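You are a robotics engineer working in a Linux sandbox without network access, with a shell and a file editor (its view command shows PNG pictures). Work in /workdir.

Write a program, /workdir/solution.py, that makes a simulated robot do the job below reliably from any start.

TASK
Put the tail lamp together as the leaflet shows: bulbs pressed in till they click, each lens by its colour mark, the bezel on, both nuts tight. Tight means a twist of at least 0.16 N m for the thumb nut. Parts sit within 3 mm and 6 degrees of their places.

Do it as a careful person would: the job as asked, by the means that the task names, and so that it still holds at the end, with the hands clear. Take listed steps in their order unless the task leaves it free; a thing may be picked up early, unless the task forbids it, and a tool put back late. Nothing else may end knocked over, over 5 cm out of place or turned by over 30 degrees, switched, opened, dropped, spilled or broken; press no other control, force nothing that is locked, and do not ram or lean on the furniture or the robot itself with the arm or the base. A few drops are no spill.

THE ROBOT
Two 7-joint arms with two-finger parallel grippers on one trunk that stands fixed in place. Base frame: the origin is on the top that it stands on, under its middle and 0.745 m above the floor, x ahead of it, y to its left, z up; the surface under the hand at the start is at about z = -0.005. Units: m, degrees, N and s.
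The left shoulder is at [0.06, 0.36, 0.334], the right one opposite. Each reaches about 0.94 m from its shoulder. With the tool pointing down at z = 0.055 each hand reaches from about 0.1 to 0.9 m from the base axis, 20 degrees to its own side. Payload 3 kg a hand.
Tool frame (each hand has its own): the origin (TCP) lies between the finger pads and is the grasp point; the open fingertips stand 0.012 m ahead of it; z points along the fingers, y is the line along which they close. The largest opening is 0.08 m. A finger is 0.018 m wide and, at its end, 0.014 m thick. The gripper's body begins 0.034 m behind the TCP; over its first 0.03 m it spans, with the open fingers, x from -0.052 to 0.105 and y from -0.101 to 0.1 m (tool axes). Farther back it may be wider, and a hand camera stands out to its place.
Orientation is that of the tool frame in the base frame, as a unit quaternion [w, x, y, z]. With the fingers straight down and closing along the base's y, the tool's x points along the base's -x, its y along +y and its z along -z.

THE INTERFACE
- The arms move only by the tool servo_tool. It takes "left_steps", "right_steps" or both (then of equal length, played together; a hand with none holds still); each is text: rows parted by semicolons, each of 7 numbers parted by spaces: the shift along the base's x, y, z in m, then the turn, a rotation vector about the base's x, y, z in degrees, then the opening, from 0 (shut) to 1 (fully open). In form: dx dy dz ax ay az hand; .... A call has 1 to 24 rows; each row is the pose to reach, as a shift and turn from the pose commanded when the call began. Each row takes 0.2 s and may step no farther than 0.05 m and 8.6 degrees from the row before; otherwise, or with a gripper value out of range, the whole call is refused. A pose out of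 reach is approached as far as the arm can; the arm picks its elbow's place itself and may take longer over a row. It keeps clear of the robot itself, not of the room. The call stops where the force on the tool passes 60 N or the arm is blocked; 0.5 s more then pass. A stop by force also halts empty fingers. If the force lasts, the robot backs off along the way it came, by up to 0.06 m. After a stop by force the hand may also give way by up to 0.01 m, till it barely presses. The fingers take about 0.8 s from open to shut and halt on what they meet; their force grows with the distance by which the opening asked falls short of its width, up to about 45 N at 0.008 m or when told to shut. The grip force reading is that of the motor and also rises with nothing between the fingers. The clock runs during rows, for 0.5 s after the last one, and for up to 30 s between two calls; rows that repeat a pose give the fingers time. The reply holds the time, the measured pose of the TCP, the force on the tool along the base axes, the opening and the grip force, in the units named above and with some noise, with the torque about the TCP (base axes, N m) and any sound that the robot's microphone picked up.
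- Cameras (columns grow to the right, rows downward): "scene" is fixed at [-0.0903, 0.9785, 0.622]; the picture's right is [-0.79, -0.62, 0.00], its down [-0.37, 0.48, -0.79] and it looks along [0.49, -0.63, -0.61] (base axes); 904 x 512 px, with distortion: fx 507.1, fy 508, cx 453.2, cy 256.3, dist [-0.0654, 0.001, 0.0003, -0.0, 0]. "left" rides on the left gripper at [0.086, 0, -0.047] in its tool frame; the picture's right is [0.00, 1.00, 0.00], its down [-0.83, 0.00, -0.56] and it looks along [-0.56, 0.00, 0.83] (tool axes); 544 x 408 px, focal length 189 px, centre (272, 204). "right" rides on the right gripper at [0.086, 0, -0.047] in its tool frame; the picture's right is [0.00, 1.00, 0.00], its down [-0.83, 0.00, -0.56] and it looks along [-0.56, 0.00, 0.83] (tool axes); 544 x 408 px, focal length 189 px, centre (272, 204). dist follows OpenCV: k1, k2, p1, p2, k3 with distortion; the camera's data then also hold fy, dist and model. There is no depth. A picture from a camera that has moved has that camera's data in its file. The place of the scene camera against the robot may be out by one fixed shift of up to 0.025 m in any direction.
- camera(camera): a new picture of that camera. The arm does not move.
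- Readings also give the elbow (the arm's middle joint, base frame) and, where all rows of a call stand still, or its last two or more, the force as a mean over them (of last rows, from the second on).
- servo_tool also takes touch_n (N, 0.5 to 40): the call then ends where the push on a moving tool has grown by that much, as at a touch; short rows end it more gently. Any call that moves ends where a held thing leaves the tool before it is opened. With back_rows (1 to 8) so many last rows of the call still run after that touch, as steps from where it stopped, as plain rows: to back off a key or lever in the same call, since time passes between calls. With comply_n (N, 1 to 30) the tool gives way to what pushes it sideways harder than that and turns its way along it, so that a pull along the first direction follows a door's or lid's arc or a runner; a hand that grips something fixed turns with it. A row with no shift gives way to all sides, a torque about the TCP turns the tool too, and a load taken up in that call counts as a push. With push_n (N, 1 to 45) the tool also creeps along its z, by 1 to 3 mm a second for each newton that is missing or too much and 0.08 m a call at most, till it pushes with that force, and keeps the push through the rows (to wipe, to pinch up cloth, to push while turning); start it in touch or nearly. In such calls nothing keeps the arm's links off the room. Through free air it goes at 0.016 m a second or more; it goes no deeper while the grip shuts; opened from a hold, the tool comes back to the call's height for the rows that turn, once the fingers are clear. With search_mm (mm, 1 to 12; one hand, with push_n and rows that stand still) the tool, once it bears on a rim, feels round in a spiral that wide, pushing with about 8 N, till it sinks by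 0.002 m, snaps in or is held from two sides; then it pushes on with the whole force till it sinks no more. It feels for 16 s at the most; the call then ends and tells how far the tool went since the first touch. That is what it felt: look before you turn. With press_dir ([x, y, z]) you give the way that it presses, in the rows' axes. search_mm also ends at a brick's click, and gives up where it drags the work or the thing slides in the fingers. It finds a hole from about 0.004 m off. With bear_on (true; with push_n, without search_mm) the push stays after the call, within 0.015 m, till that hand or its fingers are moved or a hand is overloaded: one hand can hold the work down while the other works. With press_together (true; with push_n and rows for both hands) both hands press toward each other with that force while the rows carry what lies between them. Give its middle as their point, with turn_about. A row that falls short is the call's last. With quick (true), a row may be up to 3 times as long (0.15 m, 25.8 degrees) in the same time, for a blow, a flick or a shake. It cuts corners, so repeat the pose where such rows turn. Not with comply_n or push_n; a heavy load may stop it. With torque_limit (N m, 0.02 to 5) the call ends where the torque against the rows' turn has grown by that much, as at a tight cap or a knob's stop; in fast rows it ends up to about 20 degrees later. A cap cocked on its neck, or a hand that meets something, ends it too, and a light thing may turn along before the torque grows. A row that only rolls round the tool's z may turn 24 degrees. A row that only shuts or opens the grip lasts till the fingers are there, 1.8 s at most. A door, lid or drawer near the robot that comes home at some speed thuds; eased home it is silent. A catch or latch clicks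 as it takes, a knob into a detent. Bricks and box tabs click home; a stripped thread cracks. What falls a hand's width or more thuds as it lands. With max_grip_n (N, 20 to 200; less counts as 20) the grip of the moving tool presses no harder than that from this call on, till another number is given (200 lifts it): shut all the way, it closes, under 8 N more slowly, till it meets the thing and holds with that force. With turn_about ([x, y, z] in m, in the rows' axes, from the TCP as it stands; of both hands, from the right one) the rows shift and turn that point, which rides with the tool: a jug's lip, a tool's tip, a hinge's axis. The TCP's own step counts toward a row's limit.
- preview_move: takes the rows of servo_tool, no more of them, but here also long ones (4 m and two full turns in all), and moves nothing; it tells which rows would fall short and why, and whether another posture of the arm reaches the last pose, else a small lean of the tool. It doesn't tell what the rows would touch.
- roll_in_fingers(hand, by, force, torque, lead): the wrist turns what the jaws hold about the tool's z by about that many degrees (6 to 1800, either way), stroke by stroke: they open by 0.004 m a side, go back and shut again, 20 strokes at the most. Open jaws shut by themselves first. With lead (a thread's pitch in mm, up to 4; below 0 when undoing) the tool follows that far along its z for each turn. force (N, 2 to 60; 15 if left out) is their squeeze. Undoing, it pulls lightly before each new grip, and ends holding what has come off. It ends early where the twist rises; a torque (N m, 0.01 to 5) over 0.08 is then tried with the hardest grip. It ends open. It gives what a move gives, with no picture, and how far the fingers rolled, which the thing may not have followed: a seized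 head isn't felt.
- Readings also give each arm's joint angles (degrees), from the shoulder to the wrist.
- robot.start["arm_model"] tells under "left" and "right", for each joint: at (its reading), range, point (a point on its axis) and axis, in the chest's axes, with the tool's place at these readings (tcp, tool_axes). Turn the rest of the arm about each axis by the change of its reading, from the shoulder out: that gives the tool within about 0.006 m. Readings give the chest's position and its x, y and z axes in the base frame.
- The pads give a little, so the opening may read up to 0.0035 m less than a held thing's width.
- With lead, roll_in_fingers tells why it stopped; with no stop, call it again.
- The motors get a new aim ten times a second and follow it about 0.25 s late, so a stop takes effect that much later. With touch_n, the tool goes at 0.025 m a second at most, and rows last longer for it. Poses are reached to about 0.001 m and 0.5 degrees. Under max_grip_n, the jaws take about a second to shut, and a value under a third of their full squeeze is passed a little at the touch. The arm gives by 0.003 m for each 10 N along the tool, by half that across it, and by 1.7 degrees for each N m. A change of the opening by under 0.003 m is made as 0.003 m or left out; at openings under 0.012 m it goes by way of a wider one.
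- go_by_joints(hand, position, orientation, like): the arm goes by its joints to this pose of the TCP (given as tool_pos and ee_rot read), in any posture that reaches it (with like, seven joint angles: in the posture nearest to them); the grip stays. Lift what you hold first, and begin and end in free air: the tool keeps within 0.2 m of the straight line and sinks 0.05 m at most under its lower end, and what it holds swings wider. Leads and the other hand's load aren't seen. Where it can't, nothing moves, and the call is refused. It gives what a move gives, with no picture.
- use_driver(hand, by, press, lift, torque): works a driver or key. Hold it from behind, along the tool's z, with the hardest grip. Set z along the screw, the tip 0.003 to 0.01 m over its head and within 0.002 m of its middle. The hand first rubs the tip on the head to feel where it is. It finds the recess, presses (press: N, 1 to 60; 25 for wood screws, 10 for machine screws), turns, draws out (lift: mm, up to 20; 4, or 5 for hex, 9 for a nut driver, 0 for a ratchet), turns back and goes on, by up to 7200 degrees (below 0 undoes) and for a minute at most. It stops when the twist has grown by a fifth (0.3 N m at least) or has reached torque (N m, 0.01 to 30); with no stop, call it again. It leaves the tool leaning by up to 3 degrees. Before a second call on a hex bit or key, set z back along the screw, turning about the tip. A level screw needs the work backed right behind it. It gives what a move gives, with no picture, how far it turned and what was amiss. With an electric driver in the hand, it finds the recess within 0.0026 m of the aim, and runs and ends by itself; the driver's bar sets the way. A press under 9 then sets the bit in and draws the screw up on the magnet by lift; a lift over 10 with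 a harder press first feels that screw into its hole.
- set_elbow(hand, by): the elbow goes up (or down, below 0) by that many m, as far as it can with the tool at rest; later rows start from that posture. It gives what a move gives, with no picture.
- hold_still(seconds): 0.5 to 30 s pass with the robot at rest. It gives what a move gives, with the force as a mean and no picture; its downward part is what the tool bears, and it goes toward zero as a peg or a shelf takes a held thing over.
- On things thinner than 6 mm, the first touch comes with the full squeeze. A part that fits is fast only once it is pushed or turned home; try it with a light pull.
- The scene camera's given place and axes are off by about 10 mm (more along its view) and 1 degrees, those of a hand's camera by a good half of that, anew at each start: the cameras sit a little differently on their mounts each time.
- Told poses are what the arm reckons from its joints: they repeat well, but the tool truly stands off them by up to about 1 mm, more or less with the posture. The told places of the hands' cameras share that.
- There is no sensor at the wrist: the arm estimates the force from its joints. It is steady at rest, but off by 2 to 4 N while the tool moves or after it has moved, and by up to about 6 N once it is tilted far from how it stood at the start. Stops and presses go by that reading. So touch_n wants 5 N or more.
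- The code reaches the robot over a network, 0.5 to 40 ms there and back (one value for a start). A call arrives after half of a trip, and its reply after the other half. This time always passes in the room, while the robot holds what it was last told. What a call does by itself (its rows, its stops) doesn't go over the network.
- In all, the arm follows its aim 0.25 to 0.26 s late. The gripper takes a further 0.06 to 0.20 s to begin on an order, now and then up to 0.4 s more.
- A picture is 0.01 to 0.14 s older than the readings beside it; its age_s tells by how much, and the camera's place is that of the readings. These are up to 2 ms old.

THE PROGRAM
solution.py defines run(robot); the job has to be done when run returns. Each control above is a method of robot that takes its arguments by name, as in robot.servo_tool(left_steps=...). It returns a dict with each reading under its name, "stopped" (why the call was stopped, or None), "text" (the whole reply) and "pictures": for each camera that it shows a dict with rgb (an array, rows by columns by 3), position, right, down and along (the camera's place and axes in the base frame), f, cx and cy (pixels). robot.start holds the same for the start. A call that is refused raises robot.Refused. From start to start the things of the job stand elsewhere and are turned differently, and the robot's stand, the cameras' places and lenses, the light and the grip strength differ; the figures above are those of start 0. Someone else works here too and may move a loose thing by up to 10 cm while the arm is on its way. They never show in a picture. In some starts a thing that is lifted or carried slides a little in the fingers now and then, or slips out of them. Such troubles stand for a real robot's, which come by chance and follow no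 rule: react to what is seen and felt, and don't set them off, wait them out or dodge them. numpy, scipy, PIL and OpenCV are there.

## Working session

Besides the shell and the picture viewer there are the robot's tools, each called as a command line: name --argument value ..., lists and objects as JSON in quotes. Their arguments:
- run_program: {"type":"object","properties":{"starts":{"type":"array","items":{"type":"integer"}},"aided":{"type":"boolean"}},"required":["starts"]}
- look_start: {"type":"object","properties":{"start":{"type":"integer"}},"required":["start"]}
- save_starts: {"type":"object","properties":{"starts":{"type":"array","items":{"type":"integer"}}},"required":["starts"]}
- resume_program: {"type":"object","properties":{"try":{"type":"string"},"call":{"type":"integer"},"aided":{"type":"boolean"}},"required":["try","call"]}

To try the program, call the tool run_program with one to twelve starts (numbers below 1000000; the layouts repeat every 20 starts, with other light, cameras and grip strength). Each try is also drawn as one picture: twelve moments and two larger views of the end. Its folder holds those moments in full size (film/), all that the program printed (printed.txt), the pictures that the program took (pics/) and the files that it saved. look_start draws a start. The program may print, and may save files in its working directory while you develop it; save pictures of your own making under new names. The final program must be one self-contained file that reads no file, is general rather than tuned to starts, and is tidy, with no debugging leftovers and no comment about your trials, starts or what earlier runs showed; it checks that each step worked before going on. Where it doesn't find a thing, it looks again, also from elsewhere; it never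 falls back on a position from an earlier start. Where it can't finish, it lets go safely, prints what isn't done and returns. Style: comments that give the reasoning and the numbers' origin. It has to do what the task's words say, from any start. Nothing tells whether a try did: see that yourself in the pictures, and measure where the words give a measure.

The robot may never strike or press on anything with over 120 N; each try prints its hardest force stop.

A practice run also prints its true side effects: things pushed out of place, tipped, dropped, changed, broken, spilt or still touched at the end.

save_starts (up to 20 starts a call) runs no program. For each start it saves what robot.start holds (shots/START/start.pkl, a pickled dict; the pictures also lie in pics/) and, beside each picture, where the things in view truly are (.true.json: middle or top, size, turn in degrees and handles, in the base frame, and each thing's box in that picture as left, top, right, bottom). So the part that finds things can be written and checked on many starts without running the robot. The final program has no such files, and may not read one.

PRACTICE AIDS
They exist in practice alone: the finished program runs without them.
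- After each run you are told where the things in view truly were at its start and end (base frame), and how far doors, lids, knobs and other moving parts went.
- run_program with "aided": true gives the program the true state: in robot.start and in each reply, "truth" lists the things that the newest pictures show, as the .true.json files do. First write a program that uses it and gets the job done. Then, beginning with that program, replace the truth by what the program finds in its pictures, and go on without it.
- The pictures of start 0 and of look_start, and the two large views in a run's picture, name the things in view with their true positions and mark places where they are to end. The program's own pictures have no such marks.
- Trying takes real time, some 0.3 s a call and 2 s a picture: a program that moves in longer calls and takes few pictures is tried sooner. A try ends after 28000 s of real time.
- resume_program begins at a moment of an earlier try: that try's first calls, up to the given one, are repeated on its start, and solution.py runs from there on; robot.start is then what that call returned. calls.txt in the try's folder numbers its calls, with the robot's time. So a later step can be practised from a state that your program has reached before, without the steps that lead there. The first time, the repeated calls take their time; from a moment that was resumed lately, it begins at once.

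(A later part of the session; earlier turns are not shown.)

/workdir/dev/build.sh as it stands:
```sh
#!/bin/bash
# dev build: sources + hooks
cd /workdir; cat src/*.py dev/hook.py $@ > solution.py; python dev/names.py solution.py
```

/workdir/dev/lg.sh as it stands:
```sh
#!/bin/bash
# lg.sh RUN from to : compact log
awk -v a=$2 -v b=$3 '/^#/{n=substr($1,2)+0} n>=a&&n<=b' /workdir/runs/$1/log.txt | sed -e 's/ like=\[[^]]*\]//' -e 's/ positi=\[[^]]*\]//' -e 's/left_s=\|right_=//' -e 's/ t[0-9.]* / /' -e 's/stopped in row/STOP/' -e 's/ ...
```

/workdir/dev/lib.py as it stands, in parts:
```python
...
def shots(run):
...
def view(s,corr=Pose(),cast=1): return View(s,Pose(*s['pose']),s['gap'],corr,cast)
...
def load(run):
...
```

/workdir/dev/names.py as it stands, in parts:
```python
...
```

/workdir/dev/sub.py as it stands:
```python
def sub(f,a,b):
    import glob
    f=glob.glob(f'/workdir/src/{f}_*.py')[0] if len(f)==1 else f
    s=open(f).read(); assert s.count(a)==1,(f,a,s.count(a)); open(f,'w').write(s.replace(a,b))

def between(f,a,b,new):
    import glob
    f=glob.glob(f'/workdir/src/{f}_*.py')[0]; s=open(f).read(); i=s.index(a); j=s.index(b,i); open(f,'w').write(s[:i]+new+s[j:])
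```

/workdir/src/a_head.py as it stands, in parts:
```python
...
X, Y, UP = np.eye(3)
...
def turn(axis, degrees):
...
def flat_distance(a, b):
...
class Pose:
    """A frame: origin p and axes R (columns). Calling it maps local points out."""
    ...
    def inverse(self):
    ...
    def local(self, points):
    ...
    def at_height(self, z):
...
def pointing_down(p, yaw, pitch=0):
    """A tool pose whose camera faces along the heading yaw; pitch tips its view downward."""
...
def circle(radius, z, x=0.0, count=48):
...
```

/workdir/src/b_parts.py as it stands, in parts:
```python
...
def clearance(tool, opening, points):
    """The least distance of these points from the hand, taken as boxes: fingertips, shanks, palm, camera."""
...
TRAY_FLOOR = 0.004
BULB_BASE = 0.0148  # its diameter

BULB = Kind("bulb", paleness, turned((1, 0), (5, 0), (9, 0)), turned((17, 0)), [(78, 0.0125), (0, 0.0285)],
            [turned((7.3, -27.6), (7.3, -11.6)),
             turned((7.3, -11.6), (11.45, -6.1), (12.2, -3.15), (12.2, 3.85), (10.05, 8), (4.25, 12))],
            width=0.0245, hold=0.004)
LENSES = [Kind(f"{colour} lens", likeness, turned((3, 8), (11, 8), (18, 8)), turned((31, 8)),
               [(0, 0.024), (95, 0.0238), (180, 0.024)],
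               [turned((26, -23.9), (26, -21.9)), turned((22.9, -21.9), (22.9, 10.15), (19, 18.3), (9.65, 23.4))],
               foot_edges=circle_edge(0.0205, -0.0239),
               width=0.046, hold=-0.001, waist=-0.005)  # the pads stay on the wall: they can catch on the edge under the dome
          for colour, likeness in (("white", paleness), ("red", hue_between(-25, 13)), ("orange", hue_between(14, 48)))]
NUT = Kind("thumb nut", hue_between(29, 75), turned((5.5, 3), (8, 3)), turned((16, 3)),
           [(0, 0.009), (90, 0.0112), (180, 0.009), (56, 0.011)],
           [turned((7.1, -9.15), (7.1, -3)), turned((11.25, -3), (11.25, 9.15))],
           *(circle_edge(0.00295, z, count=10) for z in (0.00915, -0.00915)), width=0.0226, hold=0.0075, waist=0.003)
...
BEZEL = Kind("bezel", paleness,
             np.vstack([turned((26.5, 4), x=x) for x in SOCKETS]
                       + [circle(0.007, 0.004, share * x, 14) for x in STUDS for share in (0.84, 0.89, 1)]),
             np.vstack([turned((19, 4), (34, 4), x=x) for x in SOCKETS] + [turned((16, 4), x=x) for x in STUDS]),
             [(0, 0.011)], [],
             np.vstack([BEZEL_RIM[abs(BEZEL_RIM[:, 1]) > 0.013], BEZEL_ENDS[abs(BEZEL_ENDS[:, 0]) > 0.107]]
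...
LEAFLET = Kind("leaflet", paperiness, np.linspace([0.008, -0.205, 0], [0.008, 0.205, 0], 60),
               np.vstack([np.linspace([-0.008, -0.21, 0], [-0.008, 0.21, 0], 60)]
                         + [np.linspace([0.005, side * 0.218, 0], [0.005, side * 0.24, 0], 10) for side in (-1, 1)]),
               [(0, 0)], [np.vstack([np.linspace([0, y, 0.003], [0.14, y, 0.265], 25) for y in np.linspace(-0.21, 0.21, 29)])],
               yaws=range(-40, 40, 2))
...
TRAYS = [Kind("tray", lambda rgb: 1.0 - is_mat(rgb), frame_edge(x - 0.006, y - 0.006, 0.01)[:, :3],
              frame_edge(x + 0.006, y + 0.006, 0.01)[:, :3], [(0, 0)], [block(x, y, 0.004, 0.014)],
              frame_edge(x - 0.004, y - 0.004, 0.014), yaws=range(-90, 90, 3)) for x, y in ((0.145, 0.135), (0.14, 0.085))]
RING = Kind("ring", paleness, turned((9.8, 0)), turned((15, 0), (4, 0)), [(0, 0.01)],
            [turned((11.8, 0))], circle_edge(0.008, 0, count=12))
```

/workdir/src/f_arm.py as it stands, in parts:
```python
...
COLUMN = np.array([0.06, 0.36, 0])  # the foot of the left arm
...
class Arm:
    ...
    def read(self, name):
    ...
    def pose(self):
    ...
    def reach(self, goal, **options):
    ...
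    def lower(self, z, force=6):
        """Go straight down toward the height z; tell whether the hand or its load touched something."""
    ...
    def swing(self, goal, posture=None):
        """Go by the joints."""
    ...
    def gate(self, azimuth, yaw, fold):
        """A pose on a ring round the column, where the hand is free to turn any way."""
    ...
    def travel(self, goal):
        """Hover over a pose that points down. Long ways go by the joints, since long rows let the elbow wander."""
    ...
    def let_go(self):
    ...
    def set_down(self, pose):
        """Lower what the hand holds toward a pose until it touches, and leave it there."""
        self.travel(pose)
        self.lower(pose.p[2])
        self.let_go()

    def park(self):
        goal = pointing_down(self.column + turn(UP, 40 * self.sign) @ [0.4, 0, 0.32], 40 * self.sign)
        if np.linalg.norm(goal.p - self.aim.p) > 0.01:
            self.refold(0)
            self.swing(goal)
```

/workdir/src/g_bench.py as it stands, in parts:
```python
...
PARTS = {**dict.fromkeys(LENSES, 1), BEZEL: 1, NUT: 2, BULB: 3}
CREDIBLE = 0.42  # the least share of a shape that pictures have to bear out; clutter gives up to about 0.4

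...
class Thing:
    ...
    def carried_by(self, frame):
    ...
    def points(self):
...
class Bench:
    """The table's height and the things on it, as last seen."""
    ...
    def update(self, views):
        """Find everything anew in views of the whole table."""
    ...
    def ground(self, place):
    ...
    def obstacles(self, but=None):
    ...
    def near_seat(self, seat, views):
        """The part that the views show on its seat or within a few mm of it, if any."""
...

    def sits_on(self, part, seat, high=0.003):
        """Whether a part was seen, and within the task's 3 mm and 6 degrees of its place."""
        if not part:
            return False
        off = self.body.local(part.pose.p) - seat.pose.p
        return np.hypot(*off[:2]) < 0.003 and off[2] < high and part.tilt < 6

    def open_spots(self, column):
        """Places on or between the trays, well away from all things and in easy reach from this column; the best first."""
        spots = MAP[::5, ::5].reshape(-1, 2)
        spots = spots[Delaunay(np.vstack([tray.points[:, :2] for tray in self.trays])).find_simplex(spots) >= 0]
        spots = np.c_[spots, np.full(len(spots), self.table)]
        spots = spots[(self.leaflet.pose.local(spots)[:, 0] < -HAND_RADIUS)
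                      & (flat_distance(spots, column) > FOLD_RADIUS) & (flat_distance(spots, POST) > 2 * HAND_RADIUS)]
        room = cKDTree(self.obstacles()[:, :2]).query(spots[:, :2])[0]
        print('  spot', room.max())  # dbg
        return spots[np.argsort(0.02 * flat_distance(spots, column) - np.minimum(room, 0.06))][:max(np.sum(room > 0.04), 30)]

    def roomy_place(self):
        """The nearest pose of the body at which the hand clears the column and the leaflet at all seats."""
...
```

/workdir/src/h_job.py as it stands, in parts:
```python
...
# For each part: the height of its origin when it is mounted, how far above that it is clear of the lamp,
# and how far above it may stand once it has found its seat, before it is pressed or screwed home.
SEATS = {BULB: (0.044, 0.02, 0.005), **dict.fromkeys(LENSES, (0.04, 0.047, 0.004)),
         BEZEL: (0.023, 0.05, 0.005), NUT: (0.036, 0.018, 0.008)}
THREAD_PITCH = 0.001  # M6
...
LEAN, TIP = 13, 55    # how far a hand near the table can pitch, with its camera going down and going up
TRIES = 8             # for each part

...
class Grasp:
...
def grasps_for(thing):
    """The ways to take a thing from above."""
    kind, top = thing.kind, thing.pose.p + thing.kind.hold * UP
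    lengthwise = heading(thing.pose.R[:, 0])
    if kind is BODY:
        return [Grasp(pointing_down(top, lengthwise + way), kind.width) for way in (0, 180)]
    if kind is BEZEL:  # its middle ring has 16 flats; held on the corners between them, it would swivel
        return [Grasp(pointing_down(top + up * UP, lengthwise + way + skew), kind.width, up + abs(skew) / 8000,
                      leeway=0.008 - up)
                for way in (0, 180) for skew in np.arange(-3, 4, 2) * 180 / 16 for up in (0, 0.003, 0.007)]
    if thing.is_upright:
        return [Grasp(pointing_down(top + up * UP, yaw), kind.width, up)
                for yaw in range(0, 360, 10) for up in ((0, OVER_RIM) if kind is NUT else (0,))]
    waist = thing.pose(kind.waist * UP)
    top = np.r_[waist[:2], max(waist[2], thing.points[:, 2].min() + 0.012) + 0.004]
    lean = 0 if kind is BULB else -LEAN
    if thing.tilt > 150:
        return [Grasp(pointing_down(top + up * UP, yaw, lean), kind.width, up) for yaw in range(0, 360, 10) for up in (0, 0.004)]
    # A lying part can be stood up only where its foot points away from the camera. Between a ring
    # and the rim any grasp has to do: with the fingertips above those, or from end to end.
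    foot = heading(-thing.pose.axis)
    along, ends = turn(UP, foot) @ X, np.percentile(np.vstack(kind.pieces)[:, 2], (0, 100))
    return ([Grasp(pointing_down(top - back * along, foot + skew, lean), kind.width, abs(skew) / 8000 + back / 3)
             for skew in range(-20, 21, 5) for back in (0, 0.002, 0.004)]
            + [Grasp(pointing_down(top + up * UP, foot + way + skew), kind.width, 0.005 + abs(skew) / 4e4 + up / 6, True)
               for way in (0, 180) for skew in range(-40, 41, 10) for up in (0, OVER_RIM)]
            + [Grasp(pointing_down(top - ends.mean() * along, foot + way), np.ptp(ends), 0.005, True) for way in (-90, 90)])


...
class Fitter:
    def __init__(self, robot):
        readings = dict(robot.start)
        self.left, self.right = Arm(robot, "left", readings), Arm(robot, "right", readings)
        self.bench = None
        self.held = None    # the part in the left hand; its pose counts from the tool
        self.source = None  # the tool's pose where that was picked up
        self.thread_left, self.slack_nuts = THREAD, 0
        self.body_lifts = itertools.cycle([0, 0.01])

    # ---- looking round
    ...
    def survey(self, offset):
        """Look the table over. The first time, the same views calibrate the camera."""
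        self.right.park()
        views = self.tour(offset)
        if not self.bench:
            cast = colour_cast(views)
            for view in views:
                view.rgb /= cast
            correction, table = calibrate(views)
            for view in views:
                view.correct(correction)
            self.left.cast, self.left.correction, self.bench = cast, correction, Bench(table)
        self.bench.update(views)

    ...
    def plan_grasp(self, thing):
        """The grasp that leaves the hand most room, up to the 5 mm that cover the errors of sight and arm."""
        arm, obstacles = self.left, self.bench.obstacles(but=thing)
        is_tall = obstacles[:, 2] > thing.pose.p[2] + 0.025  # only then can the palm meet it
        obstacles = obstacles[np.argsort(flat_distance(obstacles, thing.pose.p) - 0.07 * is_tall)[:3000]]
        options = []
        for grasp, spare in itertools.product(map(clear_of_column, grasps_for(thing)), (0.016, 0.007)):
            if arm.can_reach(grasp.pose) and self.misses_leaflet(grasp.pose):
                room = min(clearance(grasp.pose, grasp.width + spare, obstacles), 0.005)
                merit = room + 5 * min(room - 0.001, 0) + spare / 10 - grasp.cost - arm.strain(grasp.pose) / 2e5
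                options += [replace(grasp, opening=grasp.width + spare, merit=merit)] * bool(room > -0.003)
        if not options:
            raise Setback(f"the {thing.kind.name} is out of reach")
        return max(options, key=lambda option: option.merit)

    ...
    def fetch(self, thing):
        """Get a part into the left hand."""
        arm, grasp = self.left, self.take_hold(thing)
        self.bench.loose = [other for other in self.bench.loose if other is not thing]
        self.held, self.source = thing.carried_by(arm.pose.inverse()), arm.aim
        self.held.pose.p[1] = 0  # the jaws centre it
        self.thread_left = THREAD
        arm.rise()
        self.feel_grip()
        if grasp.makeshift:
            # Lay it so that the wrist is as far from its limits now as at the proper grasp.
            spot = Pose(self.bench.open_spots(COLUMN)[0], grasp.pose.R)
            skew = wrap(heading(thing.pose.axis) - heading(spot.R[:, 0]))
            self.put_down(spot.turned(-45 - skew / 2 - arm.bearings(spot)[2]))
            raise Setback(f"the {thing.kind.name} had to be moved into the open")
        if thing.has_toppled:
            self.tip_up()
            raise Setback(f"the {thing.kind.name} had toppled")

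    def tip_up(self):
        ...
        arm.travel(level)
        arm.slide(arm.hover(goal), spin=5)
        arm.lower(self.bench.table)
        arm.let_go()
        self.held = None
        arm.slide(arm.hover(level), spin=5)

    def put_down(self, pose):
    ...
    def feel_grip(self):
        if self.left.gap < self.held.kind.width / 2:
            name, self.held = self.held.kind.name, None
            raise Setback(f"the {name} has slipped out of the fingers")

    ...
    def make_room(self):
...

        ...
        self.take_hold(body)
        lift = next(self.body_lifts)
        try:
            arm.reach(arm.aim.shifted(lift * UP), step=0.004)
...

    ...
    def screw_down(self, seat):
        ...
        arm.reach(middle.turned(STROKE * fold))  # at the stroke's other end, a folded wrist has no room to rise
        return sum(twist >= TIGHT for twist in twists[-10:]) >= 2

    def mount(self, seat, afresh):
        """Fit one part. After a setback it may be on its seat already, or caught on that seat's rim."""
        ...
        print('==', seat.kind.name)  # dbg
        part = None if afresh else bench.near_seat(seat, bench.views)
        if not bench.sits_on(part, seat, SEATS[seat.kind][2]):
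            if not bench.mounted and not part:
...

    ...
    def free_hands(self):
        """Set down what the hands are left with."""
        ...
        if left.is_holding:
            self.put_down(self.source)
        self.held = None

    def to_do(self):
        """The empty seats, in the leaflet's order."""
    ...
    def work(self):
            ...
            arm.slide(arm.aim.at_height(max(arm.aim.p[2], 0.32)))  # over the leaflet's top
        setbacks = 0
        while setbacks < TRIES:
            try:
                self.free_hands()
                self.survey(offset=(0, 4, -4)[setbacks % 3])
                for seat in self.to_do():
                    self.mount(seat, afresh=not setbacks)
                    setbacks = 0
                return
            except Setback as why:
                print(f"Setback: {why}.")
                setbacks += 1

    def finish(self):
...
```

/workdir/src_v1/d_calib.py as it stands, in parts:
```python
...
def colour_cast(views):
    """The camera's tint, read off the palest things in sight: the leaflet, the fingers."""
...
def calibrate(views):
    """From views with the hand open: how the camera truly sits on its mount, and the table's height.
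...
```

```bash
cd /workdir && grep -n -E "sight thumb|passed|60 N|force on the tool (is|rose|pass)" runs/071_start312/log.txt | cut -c1-260 | head -8; python dev/sm.py '071_start312' | cut -c1-200 | head -14; grep -E 'stopped' runs/071_start312/log.txt | grep -v -E 'changed|torque grew' | cut -c1-260; dev/lg.sh 071_start312 680 702 200
```

```text
23:  sight thumb nut [(0.92, [0.2238, 0.3492, 0.0077], 0), (0.88, [0.3195, -0.1843, 0.0117], 0)]
98:#93 t152.3 servo l left_s=3x[-0.0001 0.0005 -0.002 0 0 0 0] -> [0.332 0.1937 0.0684] F[1.6 -0.3 0.5] Tz0.17 g0.0/0.2 q[34 3 -2 170 1 6 -107] stopped in row 3 (left hand): the force on the tool passed i head pan, tilt: [25.1, 63.9] heard: snap stops so far: 
246:  sight thumb nut [(0.91, [0.2238, 0.3491, 0.0077], 0), (0.83, [0.3197, -0.1844, 0.0117], 0)]
793:#688 t1097.1 servo l left_s=1x[0 0 0 0 0 0 0.12] max_gr=30 -> [0.3105 0.5601 0.017] F[2.4 0.7 0.7] Tz0.21 g0.01/0.0 q[-15 24 -26 146 -140 -2 -176] stopped in row 1 (left hand): the force on the tool passed i head pan, tilt: [25.1, 63.9] stops so far: 2, th
819:  sight thumb nut [(0.57, [0.2468, 0.3974, 0.0078], 180)]
838:  sight thumb nut [(0.5, [0.2464, 0.3972, 0.0078], 180)]
857:  sight thumb nut [(0.54, [0.2464, 0.3972, 0.0077], 180)]
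876:  sight thumb nut [(0.59, [0.2468, 0.3973, 0.0078], 180)]
--- 071_start312
bulb: g1.7 r0.27 h72[-3.8, 0.6, 3.8, 53.1, -19.7] h88 h86 s2.1 click0.5 F82/1.4
bulb: g5.2 r0.23 h88 h87 h92 s3.1 click36.5 F87/1.1
bulb: g-3.6M r0.24 !#208 the bulb had to be moved into the open.
bulb: F2/1.4 g6.6 r0.42 h87 h80 h85 s2.5 click39.2 F84/1.2
orang: g6.6 r0.27 h66 h69 s0.7 F86/1.0
red: g6.4 r0.37 h62 h68 s0.4 F86/0.3
white: g6.6 r0.32 h66 h67 s0.5 F80/0.8
bezel: g3.8 r0.55 h85 h81 h50[-0.1, -0.1, 1.8, -0.0, 0.0] s26.5 s5.2 s5.2 SEARCH[5.1, 0.8, 0.3] s5.1 h86 h81 h61 s27.1 s5.1 s5.4 SEARCH[5.2, 1.0, 0.3] s5.2 h83 h80 h62 s26.7 s1.9 F75/1.1
thumb: g6.6 r0.60 h80 h81 s6.4....!2,...................1,14,14,4,31,37,56, F92/0.4
thumb: g6.6M r0.16 [#682 LEFT TOOL] [#683 LEFT TOOL] !#689 the thumb nut had to be moved into the open.
thumb: F0/3.5 !#720 the thumb nut is out of reach.
thumb: F0/3.8 !#742 the thumb nut is out of reach.
thumb: F0/5.5 !#764 the thumb nut is out of reach.
#93 t152.3 servo l left_s=3x[-0.0001 0.0005 -0.002 0 0 0 0] -> [0.332 0.1937 0.0684] F[1.6 -0.3 0.5] Tz0.17 g0.0/0.2 q[34 3 -2 170 1 6 -107] stopped in row 3 (left hand): the force on the tool passed i head pan, tilt: [25.1, 63.9] heard: snap stops so far: 1, 
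#455 t674.7 servo l left_s=8x[0 0 0 0 0 0 0] push_n=10 search=5 -> [0.2898 0.1551 0.0281] F[3.0 0.7 1.5] Tz0.19 g0.0576/27.4 q[22 27 29 143 134 -18 -33] stopped in row 8 (left hand): it sank and bears again, or is the left tool went since the first touch: [-0.
#477 t724.5 servo l left_s=8x[0 0 0 0 0 0 0] push_n=10 search=5 -> [0.2895 0.155 0.0283] F[2.0 0.3 -0.2] Tz0.09 g0.0576/28.0 q[23 27 29 144 133 -18 -31] stopped in row 8 (left hand): it sank and bears again, or is the left tool went since the first touch: [-0.
#682 t1083.3 servo l left_s=3x[0 0 0.0576 0 0 0 0] -> [0.2231 0.3494 0.0722] F[1.9 -0.2 1.6] Tz-0.01 g0.0133/0.0 q[54 20 -55 160 -150 -24 -50] stopped in row 3 (left hand): the held thing left the tool;  head pan, tilt: [25.1, 63.9] stops so far: 1, the hardes
#683 t1083.9 servo l left_s=4x[0.1013 -0.0066 0.0478 -4.49 -12.26 -0 0] -> [0.2385 0.3483 0.0793] F[2.1 0.0 -0.2] Tz0.09 g0.001/0.1 q[55 18 -57 159 -152 -24 -48] stopped in row 1 (left hand): the held thing left the tool;  head pan, tilt: [25.1, 63.9] stops so
#688 t1097.1 servo l left_s=1x[0 0 0 0 0 0 0.12] max_gr=30 -> [0.3105 0.5601 0.017] F[2.4 0.7 0.7] Tz0.21 g0.01/0.0 q[-15 24 -26 146 -140 -2 -176] stopped in row 1 (left hand): the force on the tool passed i head pan, tilt: [25.1, 63.9] stops so far: 2, the ha
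#680 l 8x[0 0 -0.0217 0 0 0 0.48] touch_=6 -> [0.2238 0.3491 0.0145] F[-1.0 -0.8 0.2] Tz0.12 g0.0387/0.2 q[29 27 -33 159 -136 -14 -66] 
#681 l 1x[0 0 0 0 0 0 0] max_gr=30 -> [0.2238 0.3492 0.0145] F[-1.0 -0.6 0.4] Tz0.14 g0.0231/26.3 q[29 27 -33 159 -136 -14 -66] 
#682 l 3x[0 0 0.0576 0 0 0 0] -> [0.2231 0.3494 0.0722] F[1.9 -0.2 1.6] Tz-0.01 g0.0133/0.0 q[54 20 -55 160 -150 -24 -50] STOP 3 (left hand): the held thing left the tool; 
  spot 0.09137150491237492
#683 l 4x[0.1013 -0.0066 0.0478 -4.49 -12.26 -0 0] -> [0.2385 0.3483 0.0793] F[2.1 0.0 -0.2] Tz0.09 g0.001/0.1 q[55 18 -57 159 -152 -24 -48] STOP 1 (left hand): the held thing left the tool; 
#684 go_by l -> [0.2665 0.5255 0.12] F[0.8 -0.4 -1.0] Tz0.08 g0.001/0.0 q[11 10 -56 150 -161 -26 -160] 
#685 l 2x[0.0431 0.0345 -0.005 12.86 -1.88 -0 0] -> [0.3101 0.5602 0.1151] F[1.8 1.3 -0.5] Tz0.13 g0.001/0.1 q[31 18 -70 146 -155 -19 -159] 
#686 l 24x[0 0 -0.0715 0 0 0 0] touch_=6 -> [0.3099 0.5601 0.0435] F[1.5 1.0 -0.4] Tz0.18 g0.001/0.0 q[-2 22 -40 148 -139 -7 -177] 
#687 l 15x[0 0 -0.0447 0 0 0 0] touch_=6 -> [0.3107 0.5603 0.0172] F[2.5 0.0 -0.9] Tz0.31 g0.0/42.0 q[-15 24 -26 146 -140 -2 -176] STOP 11 changed
#688 l 1x[0 0 0 0 0 0 0.12] max_gr=30 -> [0.3105 0.5601 0.017] F[2.4 0.7 0.7] Tz0.21 g0.01/0.0 q[-15 24 -26 146 -140 -2 -176] STOP 1 passed i
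#689 l 5x[0 0 0.098 0 0 0 0.12] -> [0.3104 0.5598 0.115] F[0.5 0.5 -1.7] Tz0.09 g0.0099/0.0 q[32 20 -73 147 -150 -20 -164] 
Setback: the thumb nut had to be moved into the open.
#691 l 2x[-0.0435 -0.0347 0.005 -12.89 1.9 -0.01 0.12] -> [0.2671 0.5249 0.1205] F[1.4 0.1 -0.1] Tz0.11 g0.0099/0.1 q[26 14 -74 151 -149 -28 -174] 
#692 go_by l -> [0.2227 0.1507 0.1193] F[1.0 0.4 -0.4] Tz0.3 g0.0099/0.1 q[99 9 -53 150 -163 -26 -157] 
#693 go_by l -> [0.1979 0.0883 0.1147] F[0.9 -1.5 -1.6] Tz0.03 g0.0099/0.0 q[95 7 -48 153 -138 -19 -143] 
#694 go_by l -> [0.2019 0.0379 0.1228] F[2.0 -0.9 -1.3] Tz0.0 g0.0099/0.1 q[92 4 -44 155 -114 -13 -128] 
#695 go_by l -> [0.2232 0.0107 0.1328] F[-0.6 2.3 -0.9] Tz0.11 g0.0099/0.2 q[89 2 -40 158 -93 -6 -109] 
#696 go_by l -> [0.2508 0.0079 0.1387] F[0.1 0.5 -1.2] Tz0.15 g0.0099/0.0 q[88 -2 -38 160 -70 2 -92] 
#697 go_by l -> [0.2726 0.0276 0.138] F[1.3 -1.0 -1.3] Tz0.19 g0.0099/0.0 q[64 -4 -14 163 -47 7 -76] 
#698 go_by l -> [0.2779 0.0607 0.1314] F[1.5 -1.1 -0.6] Tz0.24 g0.0099/0.1 q[58 -6 -7 165 -23 14 -61] 
#699 go_by l -> [0.2654 0.0968 0.1226] F[1.4 -0.1 -0.5] Tz0.24 g0.0099/0.1 q[52 -9 0 168 0 21 -44] 
#700 go_by l -> [0.2261 0.7016 0.2397] F[2.0 0.9 -1.6] Tz-0.07 g0.0099/0.0 q[-59 -7 -4 138 -2 74 -2] 
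#702 shot 68
```

View /workdir/runs/071_start312/film.png

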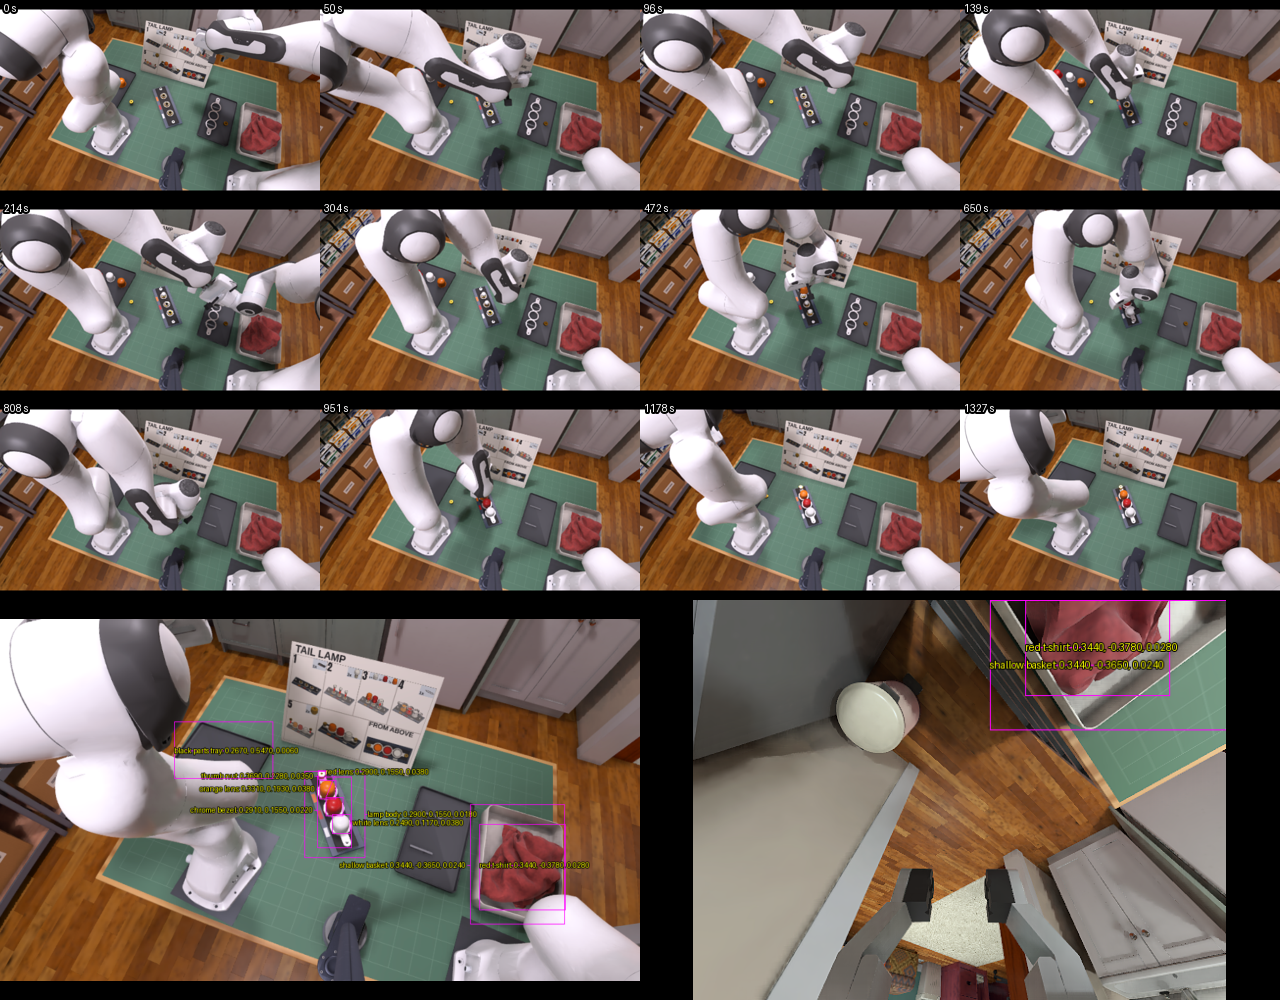

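```bash
cd /workdir && python dev/sm.py '0[567]*' | grep '^bezel' | sed -E 's/ h[0-9]+(\[[^]]*\])?//g; s/ g[-0-9.]+ r[0-9.]+//; s/SEARCH\[[^]]*\]/S/g; s/bezel://' | awk '{printf "%s |", $0} END{print ""}' | cut -c1-3500; cat dev/lib.py
```

```text
 b0.53 s26.4 !#479 the bezel has shifted in the fingers. | F4/5.1 s27.4 !#561 the bezel has shifted in the fingers. | F3/4.9 b0.5 s27.3 !#643 the bezel has shifted in the fingers. | F4/4.9 s26.8 !#725 the bezel has shifted in the fingers. | F5/5.2 [#776 LEFT TOOL] !#776 the bezel has slipped out of the fingers. | s27.0 !#465 the bezel has shifted in the fingers. | F11/1.7 s27.1 !#531 the bezel has shifted in the fingers. | F9/1.7 [#574 LEFT TOOL] !#580 the bezel has slipped out of the fingers. | F9/1.1 s27.2 !#640 the bezel has shifted in the fingers. | F11/1.3 s27.4 !#706 the bezel has shifted in the fingers. | s27.2 s13.8 s3.8 F79/0.5 | s27.5 !#539 the bezel has shifted in the fingers. | F13/4.1 s26.8 !#621 the bezel has shifted in the fingers. | F3/2.7 s27.1 s13.8 s4.0 F78/0.5 | s26.7 !#439 the bezel has shifted in the fingers. | F11/6.6 s27.1 !#505 the bezel has shifted in the fingers. | F15/1.7 s27.2 !#571 the bezel has shifted in the fingers. | F15/5.0 s26.8 !#637 the bezel has shifted in the fingers. | F9/3.8 s27.0 !#703 the bezel has shifted in the fingers. | s27.6 !#470 the bezel has shifted in the fingers. | F9/3.4 s26.9 !#552 the bezel has shifted in the fingers. | F9/1.0 s26.9 !#634 the bezel has shifted in the fingers. | F8/5.7 s26.7 !#716 the bezel has shifted in the fingers. | F5/5.7 s27.2 !#798 the bezel has shifted in the fingers. | s27.1 !#464 the bezel has shifted in the fingers. | F7/5.2 s26.8 !#546 the bezel has shifted in the fingers. | F10/1.8 s27.0 !#628 the bezel has shifted in the fingers. | F12/1.3 s27.0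 !#712 the bezel has shifted in the fingers. | F14/1.5 s27.0 !#794 the bezel has shifted in the fingers. | s26.7 s13.7 s4.4 F83/0.4 | s27.0 s4.2 F73/0.4 | s27.2 s4.2 F73/0.5 | s26.6 s4.2 F78/0.4 | s27.1 s4.4 F79/0.5 | s26.8 s4.3 F77/0.1 | s27.0 s4.7 F69/0.4 | s27.1 s4.2 F60/0.3 | s26.7 s4.1 F83/0.4 | s26.9 s4.8 F70/0.3 | [#493 LEFT TOOL] !#507 the bezel has slipped out of the fingers. | F12/4.5 s27.0 s3.4 F77/0.4 | s26.6 s4.8 F78/0.3 | s27.4 s4.4 F75/0.4 | s26.8 s27.1 s-0.3 F80/0.4 | s26.9 s4.4 F79/0.4 | s27.3 s6.3 s7.1 S F77/0.4 | s26.9 s4.0 F77/0.5 | s27.3 s4.2 F68/0.5 | s26.8 s4.6 F76/0.2 | s27.4 s4.0 F75/0.7 | s27.1 s3.6 F81/0.2 | s27.0 s4.7 F74/0.3 | s27.1 s5.2 s5.2 S s5.3 s26.2 s4.7 F56/0.3 | s26.3 s3.8 F83/0.3 | s27.3 s4.9 F77/0.7 | s26.8 s4.1 F78/0.6 | s26.5 s5.2 s5.2 S s5.1 s27.1 s5.1 s5.4 S s5.2 s26.7 s1.9 F75/1.1 | s27.2 s5.0 F75/0.5 | s27.0 s5.5 s5.5 S s5.6 s26.6 s5.7 s5.7 S s5.7 s26.9 s5.4 s5.4 S s5.7 !#536 the bezel did not find its seat. | F10/5.1 s26.7 s5.1 s5.1 S s5.1 s27.0 s4.7 F71/0.7 | s26.8 s4.2 F68/0.6 | s26.8 s4.7 F61/0.2 | s27.1 s4.7 F81/0.4 | s27.2 s4.6 F76/0.3 |
import glob,pickle,sys,time,json
for _f in sorted(glob.glob('/workdir/src/[a-z]_*.py')): exec(compile(open(_f).read(),_f,'exec'))
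np.set_printoptions(suppress=True,precision=3,linewidth=200)
def shots(run):
    out=[]; f=open(run+'/shots.pk','rb')
    while True:
        try: s=pickle.load(f)
        except Exception: return out
        s['rgb']=cv2.imdecode(s['rgb'],1); out.append(s)
def view(s,corr=Pose(),cast=1): return View(s,Pose(*s['pose']),s['gap'],corr,cast)
def montage(ims,nc,name='dev/m.png'):
    ims=[np.uint8(np.clip(i,0,255)) for i in ims]
    while len(ims)%nc: ims.append(ims[0]*0)
    cv2.imwrite(name,np.vstack([np.hstack(ims[r:r+nc]) for r in range(0,len(ims),nc)])[...,::-1])
def load(run):
    S=shots(run); cast=colour_cast([view(s) for s in S[:NV(S)]])
    try: p,R,z=pickle.load(open(run+'/cal.pk','rb'))
    except OSError: c,z=calibrate([view(s,cast=cast) for s in S[:NV(S)]]); p,R=c.p,c.R; pickle.dump((p,R,z),open(run+'/cal.pk','wb'))
    V=[view(s,Pose(p,R),cast) for s in S]
    for s,v in zip(S,V): v.truth=s['truth'] or []; v.tag=s['tag']
    return V,z
def true(v,name): return [t for t in v.truth if name in t['name']]
def crop(v,p,half,size=300,marks=(),gamma=.8):
    c=v.project(np.array(p)); sc=size/(2*half*v.focal/v.camera.local(p)[2]); M=np.array([[sc,0,size/2-sc*c[0]],[0,sc,size/2-sc*c[1]]])
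    im=np.uint8(255*(np.clip(cv2.warpAffine(v.rgb,M,(size,size),flags=cv2.INTER_CUBIC),0,255)/255)**gamma)
    for uv,col in marks:
        for u in uv: cv2.circle(im,np.int32(np.round((u-c)*sc+size/2)),1,col,-1)
    return im
def NV(S): return 7 if S[6]['pose'][0][2]>.2 else 6
def tours(V):
    n=7 if V[6].tool.p[2]>.2 else 6; high=[i for i,v in enumerate(V) if v.tool.p[2]>.2]
    return [V[i:i+n] for i in high if abs(heading(V[i].tool.p-COLUMN)-62)<8 and i+n-1 in high]
```

```bash
cd /workdir && cat > dev/mkb.py <<'EOF'
exec(open('dev/lib.py').read())
out=[]
for run in sorted(glob.glob('runs/071*')+glob.glob('runs/056*')):
    S=shots(run)[:7]; cast=colour_cast([view(s) for s in S]); c,z=calibrate([view(s,cast=cast) for s in S]); V=[view(s,c,cast) for s in S]
    b=Bench(z)
    with contextlib.redirect_stdout(None): b.update(V); b.body=b.roomy_place()
    P=lambda t:(t.kind.name,t.pose.p,t.pose.R)
    out.append((run,z,(b.body.p,b.body.R),P(b.leaflet),[P(t) for t in b.trays],[P(t) for t in b.rings],[P(t) for t in b.loose]))
pickle.dump(out,open('dev/benches.pk','wb'))
EOF
cat > dev/cover.py <<'EOF'
exec(open('dev/lib.py').read())
import collections
K={k.name:k for k in [BULB,*LENSES,NUT,BEZEL,RING,LEAFLET]}
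class R: start=pickle.load(open(glob.glob('shots/*/start.pkl')[0],'rb'))
rng=np.random.default_rng(1); stats=collections.defaultdict(list)
for run,z,body,leaf,trays,rings,loose in pickle.load(open('dev/benches.pk','rb')):
    T=lambda t:Thing(K[t[0]],Pose(*t[1:]))
    f=Fitter(R); b=f.bench=Bench(z); b.body=Pose(*body); b.leaflet=T(leaf); b.trays=[Thing(k,Pose(*t[1:])) for k,t in zip(TRAYS,trays)]; b.rings=list(map(T,rings)); b.lens_order=LENSES
    seats=f.to_do(); left=list(map(T,loose))
    for i,seat in enumerate(seats):
        b.mounted=seats[:i]; src=[t for t in left if t.kind is seat.kind][0]; left.remove(src)
        if seat.kind is BEZEL: continue
        b.loose=list(left); obs=cKDTree(np.vstack([b.obstacles(),circle(.1,0)+COLUMN,b.body(np.mgrid[-.12:.12:.01,-.04:.05:.01,0:1].reshape(3,-1).T)])[:,:2])
        for rep in range(int(sys.argv[1])*(3 if seat.kind is NUT else 1)):
            tilt,h=seat.kind.rests[0 if seat.kind is BULB else rng.integers(len(seat.kind.rests))]
            # rolls till it meets something
            d=turn(UP,rng.uniform(0,360))@X; r=seat.kind.width/2+.001
            for _ in range(50):
                p=src.pose.p+rng.normal(size=3)*.03
                if obs.query(p[:2])[0]>r and flat_distance(p,COLUMN)>.11: break
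            for _ in range(int(rng.exponential(30))):
                if obs.query((p+.002*d)[:2])[0]<r: break
                p=p+.002*d
            t=Thing(seat.kind,Pose([*p[:2],b.ground(p)+h],turn(UP,rng.uniform(0,360))@turn(Y,tilt))); b.loose=left+[t]
            try:
                g=f.plan_grasp(t); room=clearance(g.pose,g.opening,b.obstacles(but=t)); res=('M' if g.makeshift else 'ok')+('-' if room<-.001 else '')
            except Setback: res='NONE'
            if res=='NONE' and len(sys.argv)>2: print(run[-3:],seat.kind.name,tilt,'r %.3f'%flat_distance(p,COLUMN),'obs %.3f'%obs.query(p[:2])[0],'leaf %.3f'%b.leaflet.pose.local(p)[0],'lamp',abs(b.body.local(p)[:2]).round(3))
            stats[seat.kind.name.split()[-1],tilt].append(res)
for k,v in sorted(stats.items()): print(k,len(v),{r:round(100*c/len(v)) for r,c in sorted(collections.Counter(v).items())})
EOF
time python dev/mkb.py && time python dev/cover.py 3 v
```

```text
303 thumb nut 90 r 0.218 obs 0.013 leaf -0.192 lamp [0.084 0.06 ]
303 thumb nut 180 r 0.201 obs 0.027 leaf -0.207 lamp [0.111 0.075]
306 bulb 78 r 0.153 obs 0.013 leaf -0.303 lamp [0.132 0.276]
306 bulb 78 r 0.161 obs 0.014 leaf -0.300 lamp [0.144 0.285]
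306 thumb nut 56 r 0.269 obs 0.013 leaf -0.232 lamp [0.027 0.061]
309 thumb nut 180 r 0.111 obs 0.012 leaf -0.283 lamp [0.04  0.216]
309 thumb nut 90 r 0.403 obs 0.013 leaf 0.010 lamp [0.268 0.033]
311 bulb 78 r 0.316 obs 0.014 leaf -0.138 lamp [0.175 0.365]
311 thumb nut 0 r 0.166 obs 0.014 leaf -0.262 lamp [0.019 0.155]
311 thumb nut 0 r 0.174 obs 0.013 leaf -0.252 lamp [0.009 0.153]
312 thumb nut 56 r 0.166 obs 0.066 leaf -0.238 lamp [0.066 0.172]
312 thumb nut 0 r 0.142 obs 0.043 leaf -0.286 lamp [0.002 0.168]
312 thumb nut 56 r 0.151 obs 0.045 leaf -0.246 lamp [0.081 0.207]
313 thumb nut 56 r 0.173 obs 0.013 leaf -0.285 lamp [0.076 0.23 ]
313 thumb nut 90 r 0.162 obs 0.020 leaf -0.261 lamp [0.057 0.18 ]
313 thumb nut 0 r 0.150 obs 0.014 leaf -0.280 lamp [0.05  0.199]
315 thumb nut 180 r 0.140 obs 0.041 leaf -0.283 lamp [0.164 0.097]
315 thumb nut 0 r 0.178 obs 0.019 leaf -0.237 lamp [0.055 0.067]
315 thumb nut 90 r 0.136 obs 0.013 leaf -0.312 lamp [0.201 0.12 ]
317 bulb 78 r 0.368 obs 0.015 leaf -0.158 lamp [0.351 0.124]
317 thumb nut 180 r 0.192 obs 0.013 leaf -0.245 lamp [0.228 0.022]
317 thumb nut 56 r 0.134 obs 0.014 leaf -0.323 lamp [0.261 0.093]
329 thumb nut 56 r 0.112 obs 0.013 leaf -0.305 lamp [0.056 0.271]
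('bulb', 78) 180 {'M': 45, 'M-': 3, 'NONE': 2, 'ok': 49, 'ok-': 1}
('lens', 0) 54 {'ok': 100}
('lens', 95) 71 {'M': 21, 'ok': 79}
('lens', 180) 55 {'ok': 100}
('nut', 0) 89 {'M': 7, 'M-': 2, 'NONE': 6, 'ok': 84, 'ok-': 1}
('nut', 56) 90 {'M': 30, 'M-': 2, 'NONE': 7, 'ok': 61}
('nut', 90) 90 {'M': 40, 'M-': 3, 'NONE': 4, 'ok': 52}
('nut', 180) 91 {'M': 4, 'M-': 1, 'NONE': 4, 'ok': 88, 'ok-': 2}
real	4m37.404s
user	5m20.300s
sys	0m3.844s

real	1m11.446s
user	1m11.563s
sys	0m0.052s
```

```bash
cd /workdir && python - <<'EOF'
exec(open('dev/sub.py').read())
sub('h','''        right.park()
        left.swing(left.gate(-45, -45, 0).at_height(0.18))''','''        right.park()
        left.reach(pointing_down(ball, -90))  # by the joints, it may not tip a load so far
        left.swing(left.gate(-45, -45, 0).at_height(0.18))''')
sub('g','''        room = cKDTree(self.obstacles()[:, :2]).query(spots[:, :2])[0]
''','''        points = self.obstacles()
        tall = points[points[:, 2] > self.table + 0.04]  # these reach up to the palm, which needs 6 cm more
        room = np.minimum(*(cKDTree(group[:, :2]).query(spots[:, :2])[0] - more for group, more in ((points, 0), (tall, 0.06))))
''')
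sub('h','if self.left.gap < self.held.kind.width / 2:\n            name','if self.left.gap < self.held.kind.width - 0.006:  # emptied fingers may be only part way shut yet\n            name')
sub('h','''        return [Grasp(pointing_down(top + up * UP, yaw, lean), kind.width, up) for yaw in range(0, 360, 10) for up in (0, 0.004)]
''','''        yaws = range(0, 360, 10)
        # Beside a tray's rim, only the neck of a nut on its head stands out.
        return ([Grasp(pointing_down(top + up * UP, yaw, lean), kind.width, up) for yaw in yaws for up in (0, 0.004)]
                + [Grasp(pointing_down(top + 0.0085 * UP, yaw), NUT_NECK, 0.0085, True) for yaw in yaws if kind is NUT])
''')
sub('b','''BULB_BASE = 0.0148  # its diameter
''','''BULB_BASE, NUT_NECK = 0.0148, 0.0142  # diameters
''')
sub('h','BEZEL: (0.023, 0.05, 0.005)','BEZEL: (0.023, 0.05, 0.008)')
sub('h','''# and how far above it may stand once it has found its seat, before it is pressed or screwed home.''','''# and how far above it the hand may stop once it has found its seat: a bulb is yet to be pressed home, a
# nut to be screwed, and under the bezel the fingertips land on the body's ridge 5 mm early.''')
sub('h','if not bench.sits_on(part, seat, SEATS[seat.kind][2]):','if not bench.sits_on(part, seat, SEATS[seat.kind][2] if seat.kind in (BULB, NUT) else IN_PLACE):')
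sub('g','def sits_on(self, part, seat, high=0.003):','def sits_on(self, part, seat, high=IN_PLACE):')
sub('g','np.hypot(*off[:2]) < 0.003 and','np.hypot(*off[:2]) < IN_PLACE and')
sub('g','''CREDIBLE = 0.42 ''','''IN_PLACE = 0.003  # the task's tolerance
CREDIBLE = 0.42  ''')
sub('h','TRIES = 8  ','TRIES = 12 ')
sub('f','''        self.travel(pose)
        self.lower(pose.p[2])
        self.let_go()
''','''        self.travel(pose)
        self.unload(pose.p[2])

    def unload(self, z):
        if self.is_holding:
            self.lower(z)
            self.let_go()
''')
sub('h','''        arm.lower(self.bench.table)
        arm.let_go()
        self.held = None
        arm.slide''','''        arm.unload(self.bench.table)
        self.held = None
        arm.slide''')
# variation on retry
sub('h','''        self.body_lifts = itertools.cycle([0, 0.01])
''','''        # Setbacks in a row give chance a growing say in all choices, or the same mishap would recur.
        self.setbacks, self.dice = 0, np.random.default_rng(0)
''')
sub('h','''        lift = next(self.body_lifts)
''','''        lift = 0.01 * (self.setbacks % 2)
''')
sub('h','''                options += [replace(''','''                merit += 0.0003 * max(self.setbacks - 2, 0) * self.dice.uniform(-1, 1)
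                options += [replace(''')
sub('h','''            spot = Pose(self.bench.open_spots(COLUMN)[0], grasp.pose.R)''','''            spot = Pose(self.dice.choice(self.bench.open_spots(COLUMN)[:1 + 5 * self.setbacks]), grasp.pose.R)''')
sub('h','''        setbacks = 0
        while setbacks < TRIES:
            try:
                self.free_hands()
                self.survey(offset=(0, 4, -4)[setbacks % 3])
                for seat in self.to_do():
                    self.mount(seat, afresh=not setbacks)
                    setbacks = 0
                return
            except Setback as why:
                print(f"Setback: {why}.")
                setbacks += 1
''','''        while self.setbacks < TRIES:
            try:
                self.free_hands()
                self.survey(offset=(0, 4, -4)[self.setbacks % 3])
                for seat in self.to_do():
                    self.mount(seat)
                    self.setbacks = 0
                return
            except Setback as why:
                print(f"Setback: {why}.")
                self.setbacks += 1
''')
sub('h','def mount(self, seat, afresh):','def mount(self, seat):')
sub('h','part = None if afresh else bench.near_seat(seat, bench.views)','part = bench.near_seat(seat, bench.views) if self.setbacks else None')
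sub('h','for twist in twists[-10:]) >= 2','for twist in twists) >= 2')
EOF
dev/build.sh
cat > dev/spots.py <<'EOF'
exec(open('dev/lib.py').read())
K={k.name:k for k in [BULB,*LENSES,NUT,BEZEL,RING,LEAFLET]}
class R: start=pickle.load(open(glob.glob('shots/*/start.pkl')[0],'rb'))
for run,z,body,leaf,trays,rings,loose in pickle.load(open('dev/benches.pk','rb')):
    T=lambda t:Thing(K[t[0]],Pose(*t[1:]))
    f=Fitter(R); b=f.bench=Bench(z); b.body=Pose(*body); b.leaflet=T(leaf); b.trays=[Thing(k,Pose(*t[1:])) for k,t in zip(TRAYS,trays)]; b.rings=list(map(T,rings)); b.lens_order=LENSES
    seats=f.to_do(); left=list(map(T,loose)); out=run[-3:]
    for i,seat in enumerate(seats):
        b.mounted=seats[:i]; src=[t for t in left if t.kind is seat.kind][0]; left.remove(src); b.loose=list(left)
        if i not in (0,2,3,7): continue
        with contextlib.redirect_stdout(None): S=b.open_spots(COLUMN)
        o=b.obstacles(); t=o[o[:,2]>z+.04]
        out+=f' | {S[0][:2].round(2)} n{len(S)}'+''.join(f' {flat_distance(o,s).min()*1e3:.0f}/{flat_distance(t,s).min()*1e3:.0f}' for s in (S[0],S[20]))
    print(out)
EOF
python dev/spots.py
```

```text
300 | [0.26 0.11] n39 77/229 50/220 | [0.26 0.11] n41 77/156 50/180 | [0.26 0.11] n39 77/125 49/137 | [0.25 0.1 ] n178 71/128 76/196
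301 | [0.26 0.11] n126 83/271 72/207 | [0.26 0.11] n126 83/189 72/145 | [0.26 0.11] n126 83/189 71/192 | [0.26 0.11] n268 83/178 82/145
302 | [0.26 0.11] n79 76/247 66/229 | [0.25 0.1 ] n74 90/132 70/127 | [0.25 0.1 ] n74 90/132 70/127 | [0.31 0.56] n221 72/229 62/164
303 | [0.26 0.11] n149 71/265 97/271 | [0.26 0.11] n149 71/177 97/223 | [0.26 0.11] n149 71/137 97/177 | [0.26 0.11] n239 71/126 62/120
304 | [0.24 0.  ] n168 61/292 66/252 | [0.24 0.  ] n145 61/128 69/120 | [0.24 0.  ] n145 61/128 69/120 | [0.37 0.44] n292 71/198 88/210
305 | [0.43 0.32] n87 59/119 81/147 | [0.43 0.32] n68 59/119 60/112 | [0.43 0.32] n57 59/119 66/109 | [0.4  0.34] n241 60/123 70/217
306 | [0.37 0.05] n173 63/170 77/160 | [ 0.29 -0.03] n137 61/120 98/135 | [ 0.29 -0.03] n137 61/120 98/135 | [0.38 0.37] n305 69/161 90/220
307 | [0.36 0.24] n255 72/128 67/130 | [0.37 0.24] n201 71/122 102/146 | [0.37 0.24] n198 71/122 91/162 | [0.37 0.25] n396 61/120 68/242
308 | [0.31 0.16] n116 63/205 89/207 | [0.31 0.16] n116 63/132 81/186 | [0.31 0.16] n116 63/132 81/186 | [0.31 0.16] n273 63/121 81/175
309 | [0.34 0.1 ] n64 61/187 57/169 | [0.38 0.11] n39 72/122 61/104 | [0.38 0.11] n39 72/122 61/104 | [0.29 0.59] n219 65/237 61/332
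310 | [0.26 0.11] n173 123/276 95/286 | [0.26 0.11] n174 123/213 95/243 | [0.26 0.11] n171 123/181 96/159 | [0.26 0.11] n354 123/170 70/120
311 | [0.23 0.01] n279 61/286 80/236 | [ 0.23 -0.01] n243 80/125 104/140 | [ 0.23 -0.01] n241 80/125 104/140 | [ 0.23 -0.02] n354 89/125 113/146
312 | [0.36 0.07] n93 63/149 63/195 | [0.31 0.02] n77 66/125 62/145 | [0.37 0.05] n66 84/120 53/116 | [0.31 0.56] n168 88/223 71/125
313 | [0.26 0.11] n102 65/272 69/186 | [0.26 0.11] n99 65/207 72/157 | [0.26 0.11] n88 65/155 66/140 | [0.26 0.11] n297 65/144 66/206
314 | [0.26 0.11] n162 77/287 68/264 | [0.26 0.11] n163 77/149 68/172 | [0.26 0.11] n158 77/121 93/175 | [0.25 0.1 ] n294 89/124 62/185
315 | [0.26 0.11] n62 65/275 52/267 | [0.26 0.11] n63 65/157 52/162 | [0.26 0.11] n63 65/157 52/162 | [0.26 0.11] n278 65/146 86/170
316 | [0.26 0.11] n217 133/295 125/293 | [0.26 0.11] n199 133/170 118/158 | [0.26 0.11] n199 133/170 118/158 | [0.26 0.11] n409 133/159 115/175
317 | [0.26 0.11] n62 69/266 57/197 | [0.26 0.11] n59 69/160 55/188 | [0.26 0.11] n59 69/160 55/188 | [0.26 0.11] n231 69/149 79/199
318 | [0.24 0.09] n93 71/299 57/278 | [0.23 0.08] n84 83/129 58/119 | [0.23 0.08] n75 83/129 71/115 | [0.38 0.49] n255 63/184 76/185
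329 | [0.33 0.09] n64 60/199 57/162 | [0.38 0.11] n39 72/122 68/104 | [0.38 0.11] n39 72/122 68/104 | [0.29 0.59] n221 65/237 62/331
```

```bash
cd /workdir && python - <<'EOF'
exec(open('dev/sub.py').read())
sub('h',"self.source = None  # the tool's pose where that was picked up","self.grasp = None   # how and where that was picked up")
sub('h','self.held, self.source = thing.carried_by(arm.pose.inverse()), arm.aim','self.held, self.grasp = thing.carried_by(arm.pose.inverse()), replace(grasp, pose=arm.aim)')
sub('h','self.put_down(self.source)','self.put_down(self.grasp.pose)')
sub('h','self.left.gap < self.held.kind.width - 0.006','self.left.gap < self.grasp.width - 0.006')
EOF
grep -n source src/*.py; dev/build.sh
```

```text
(no output)
```

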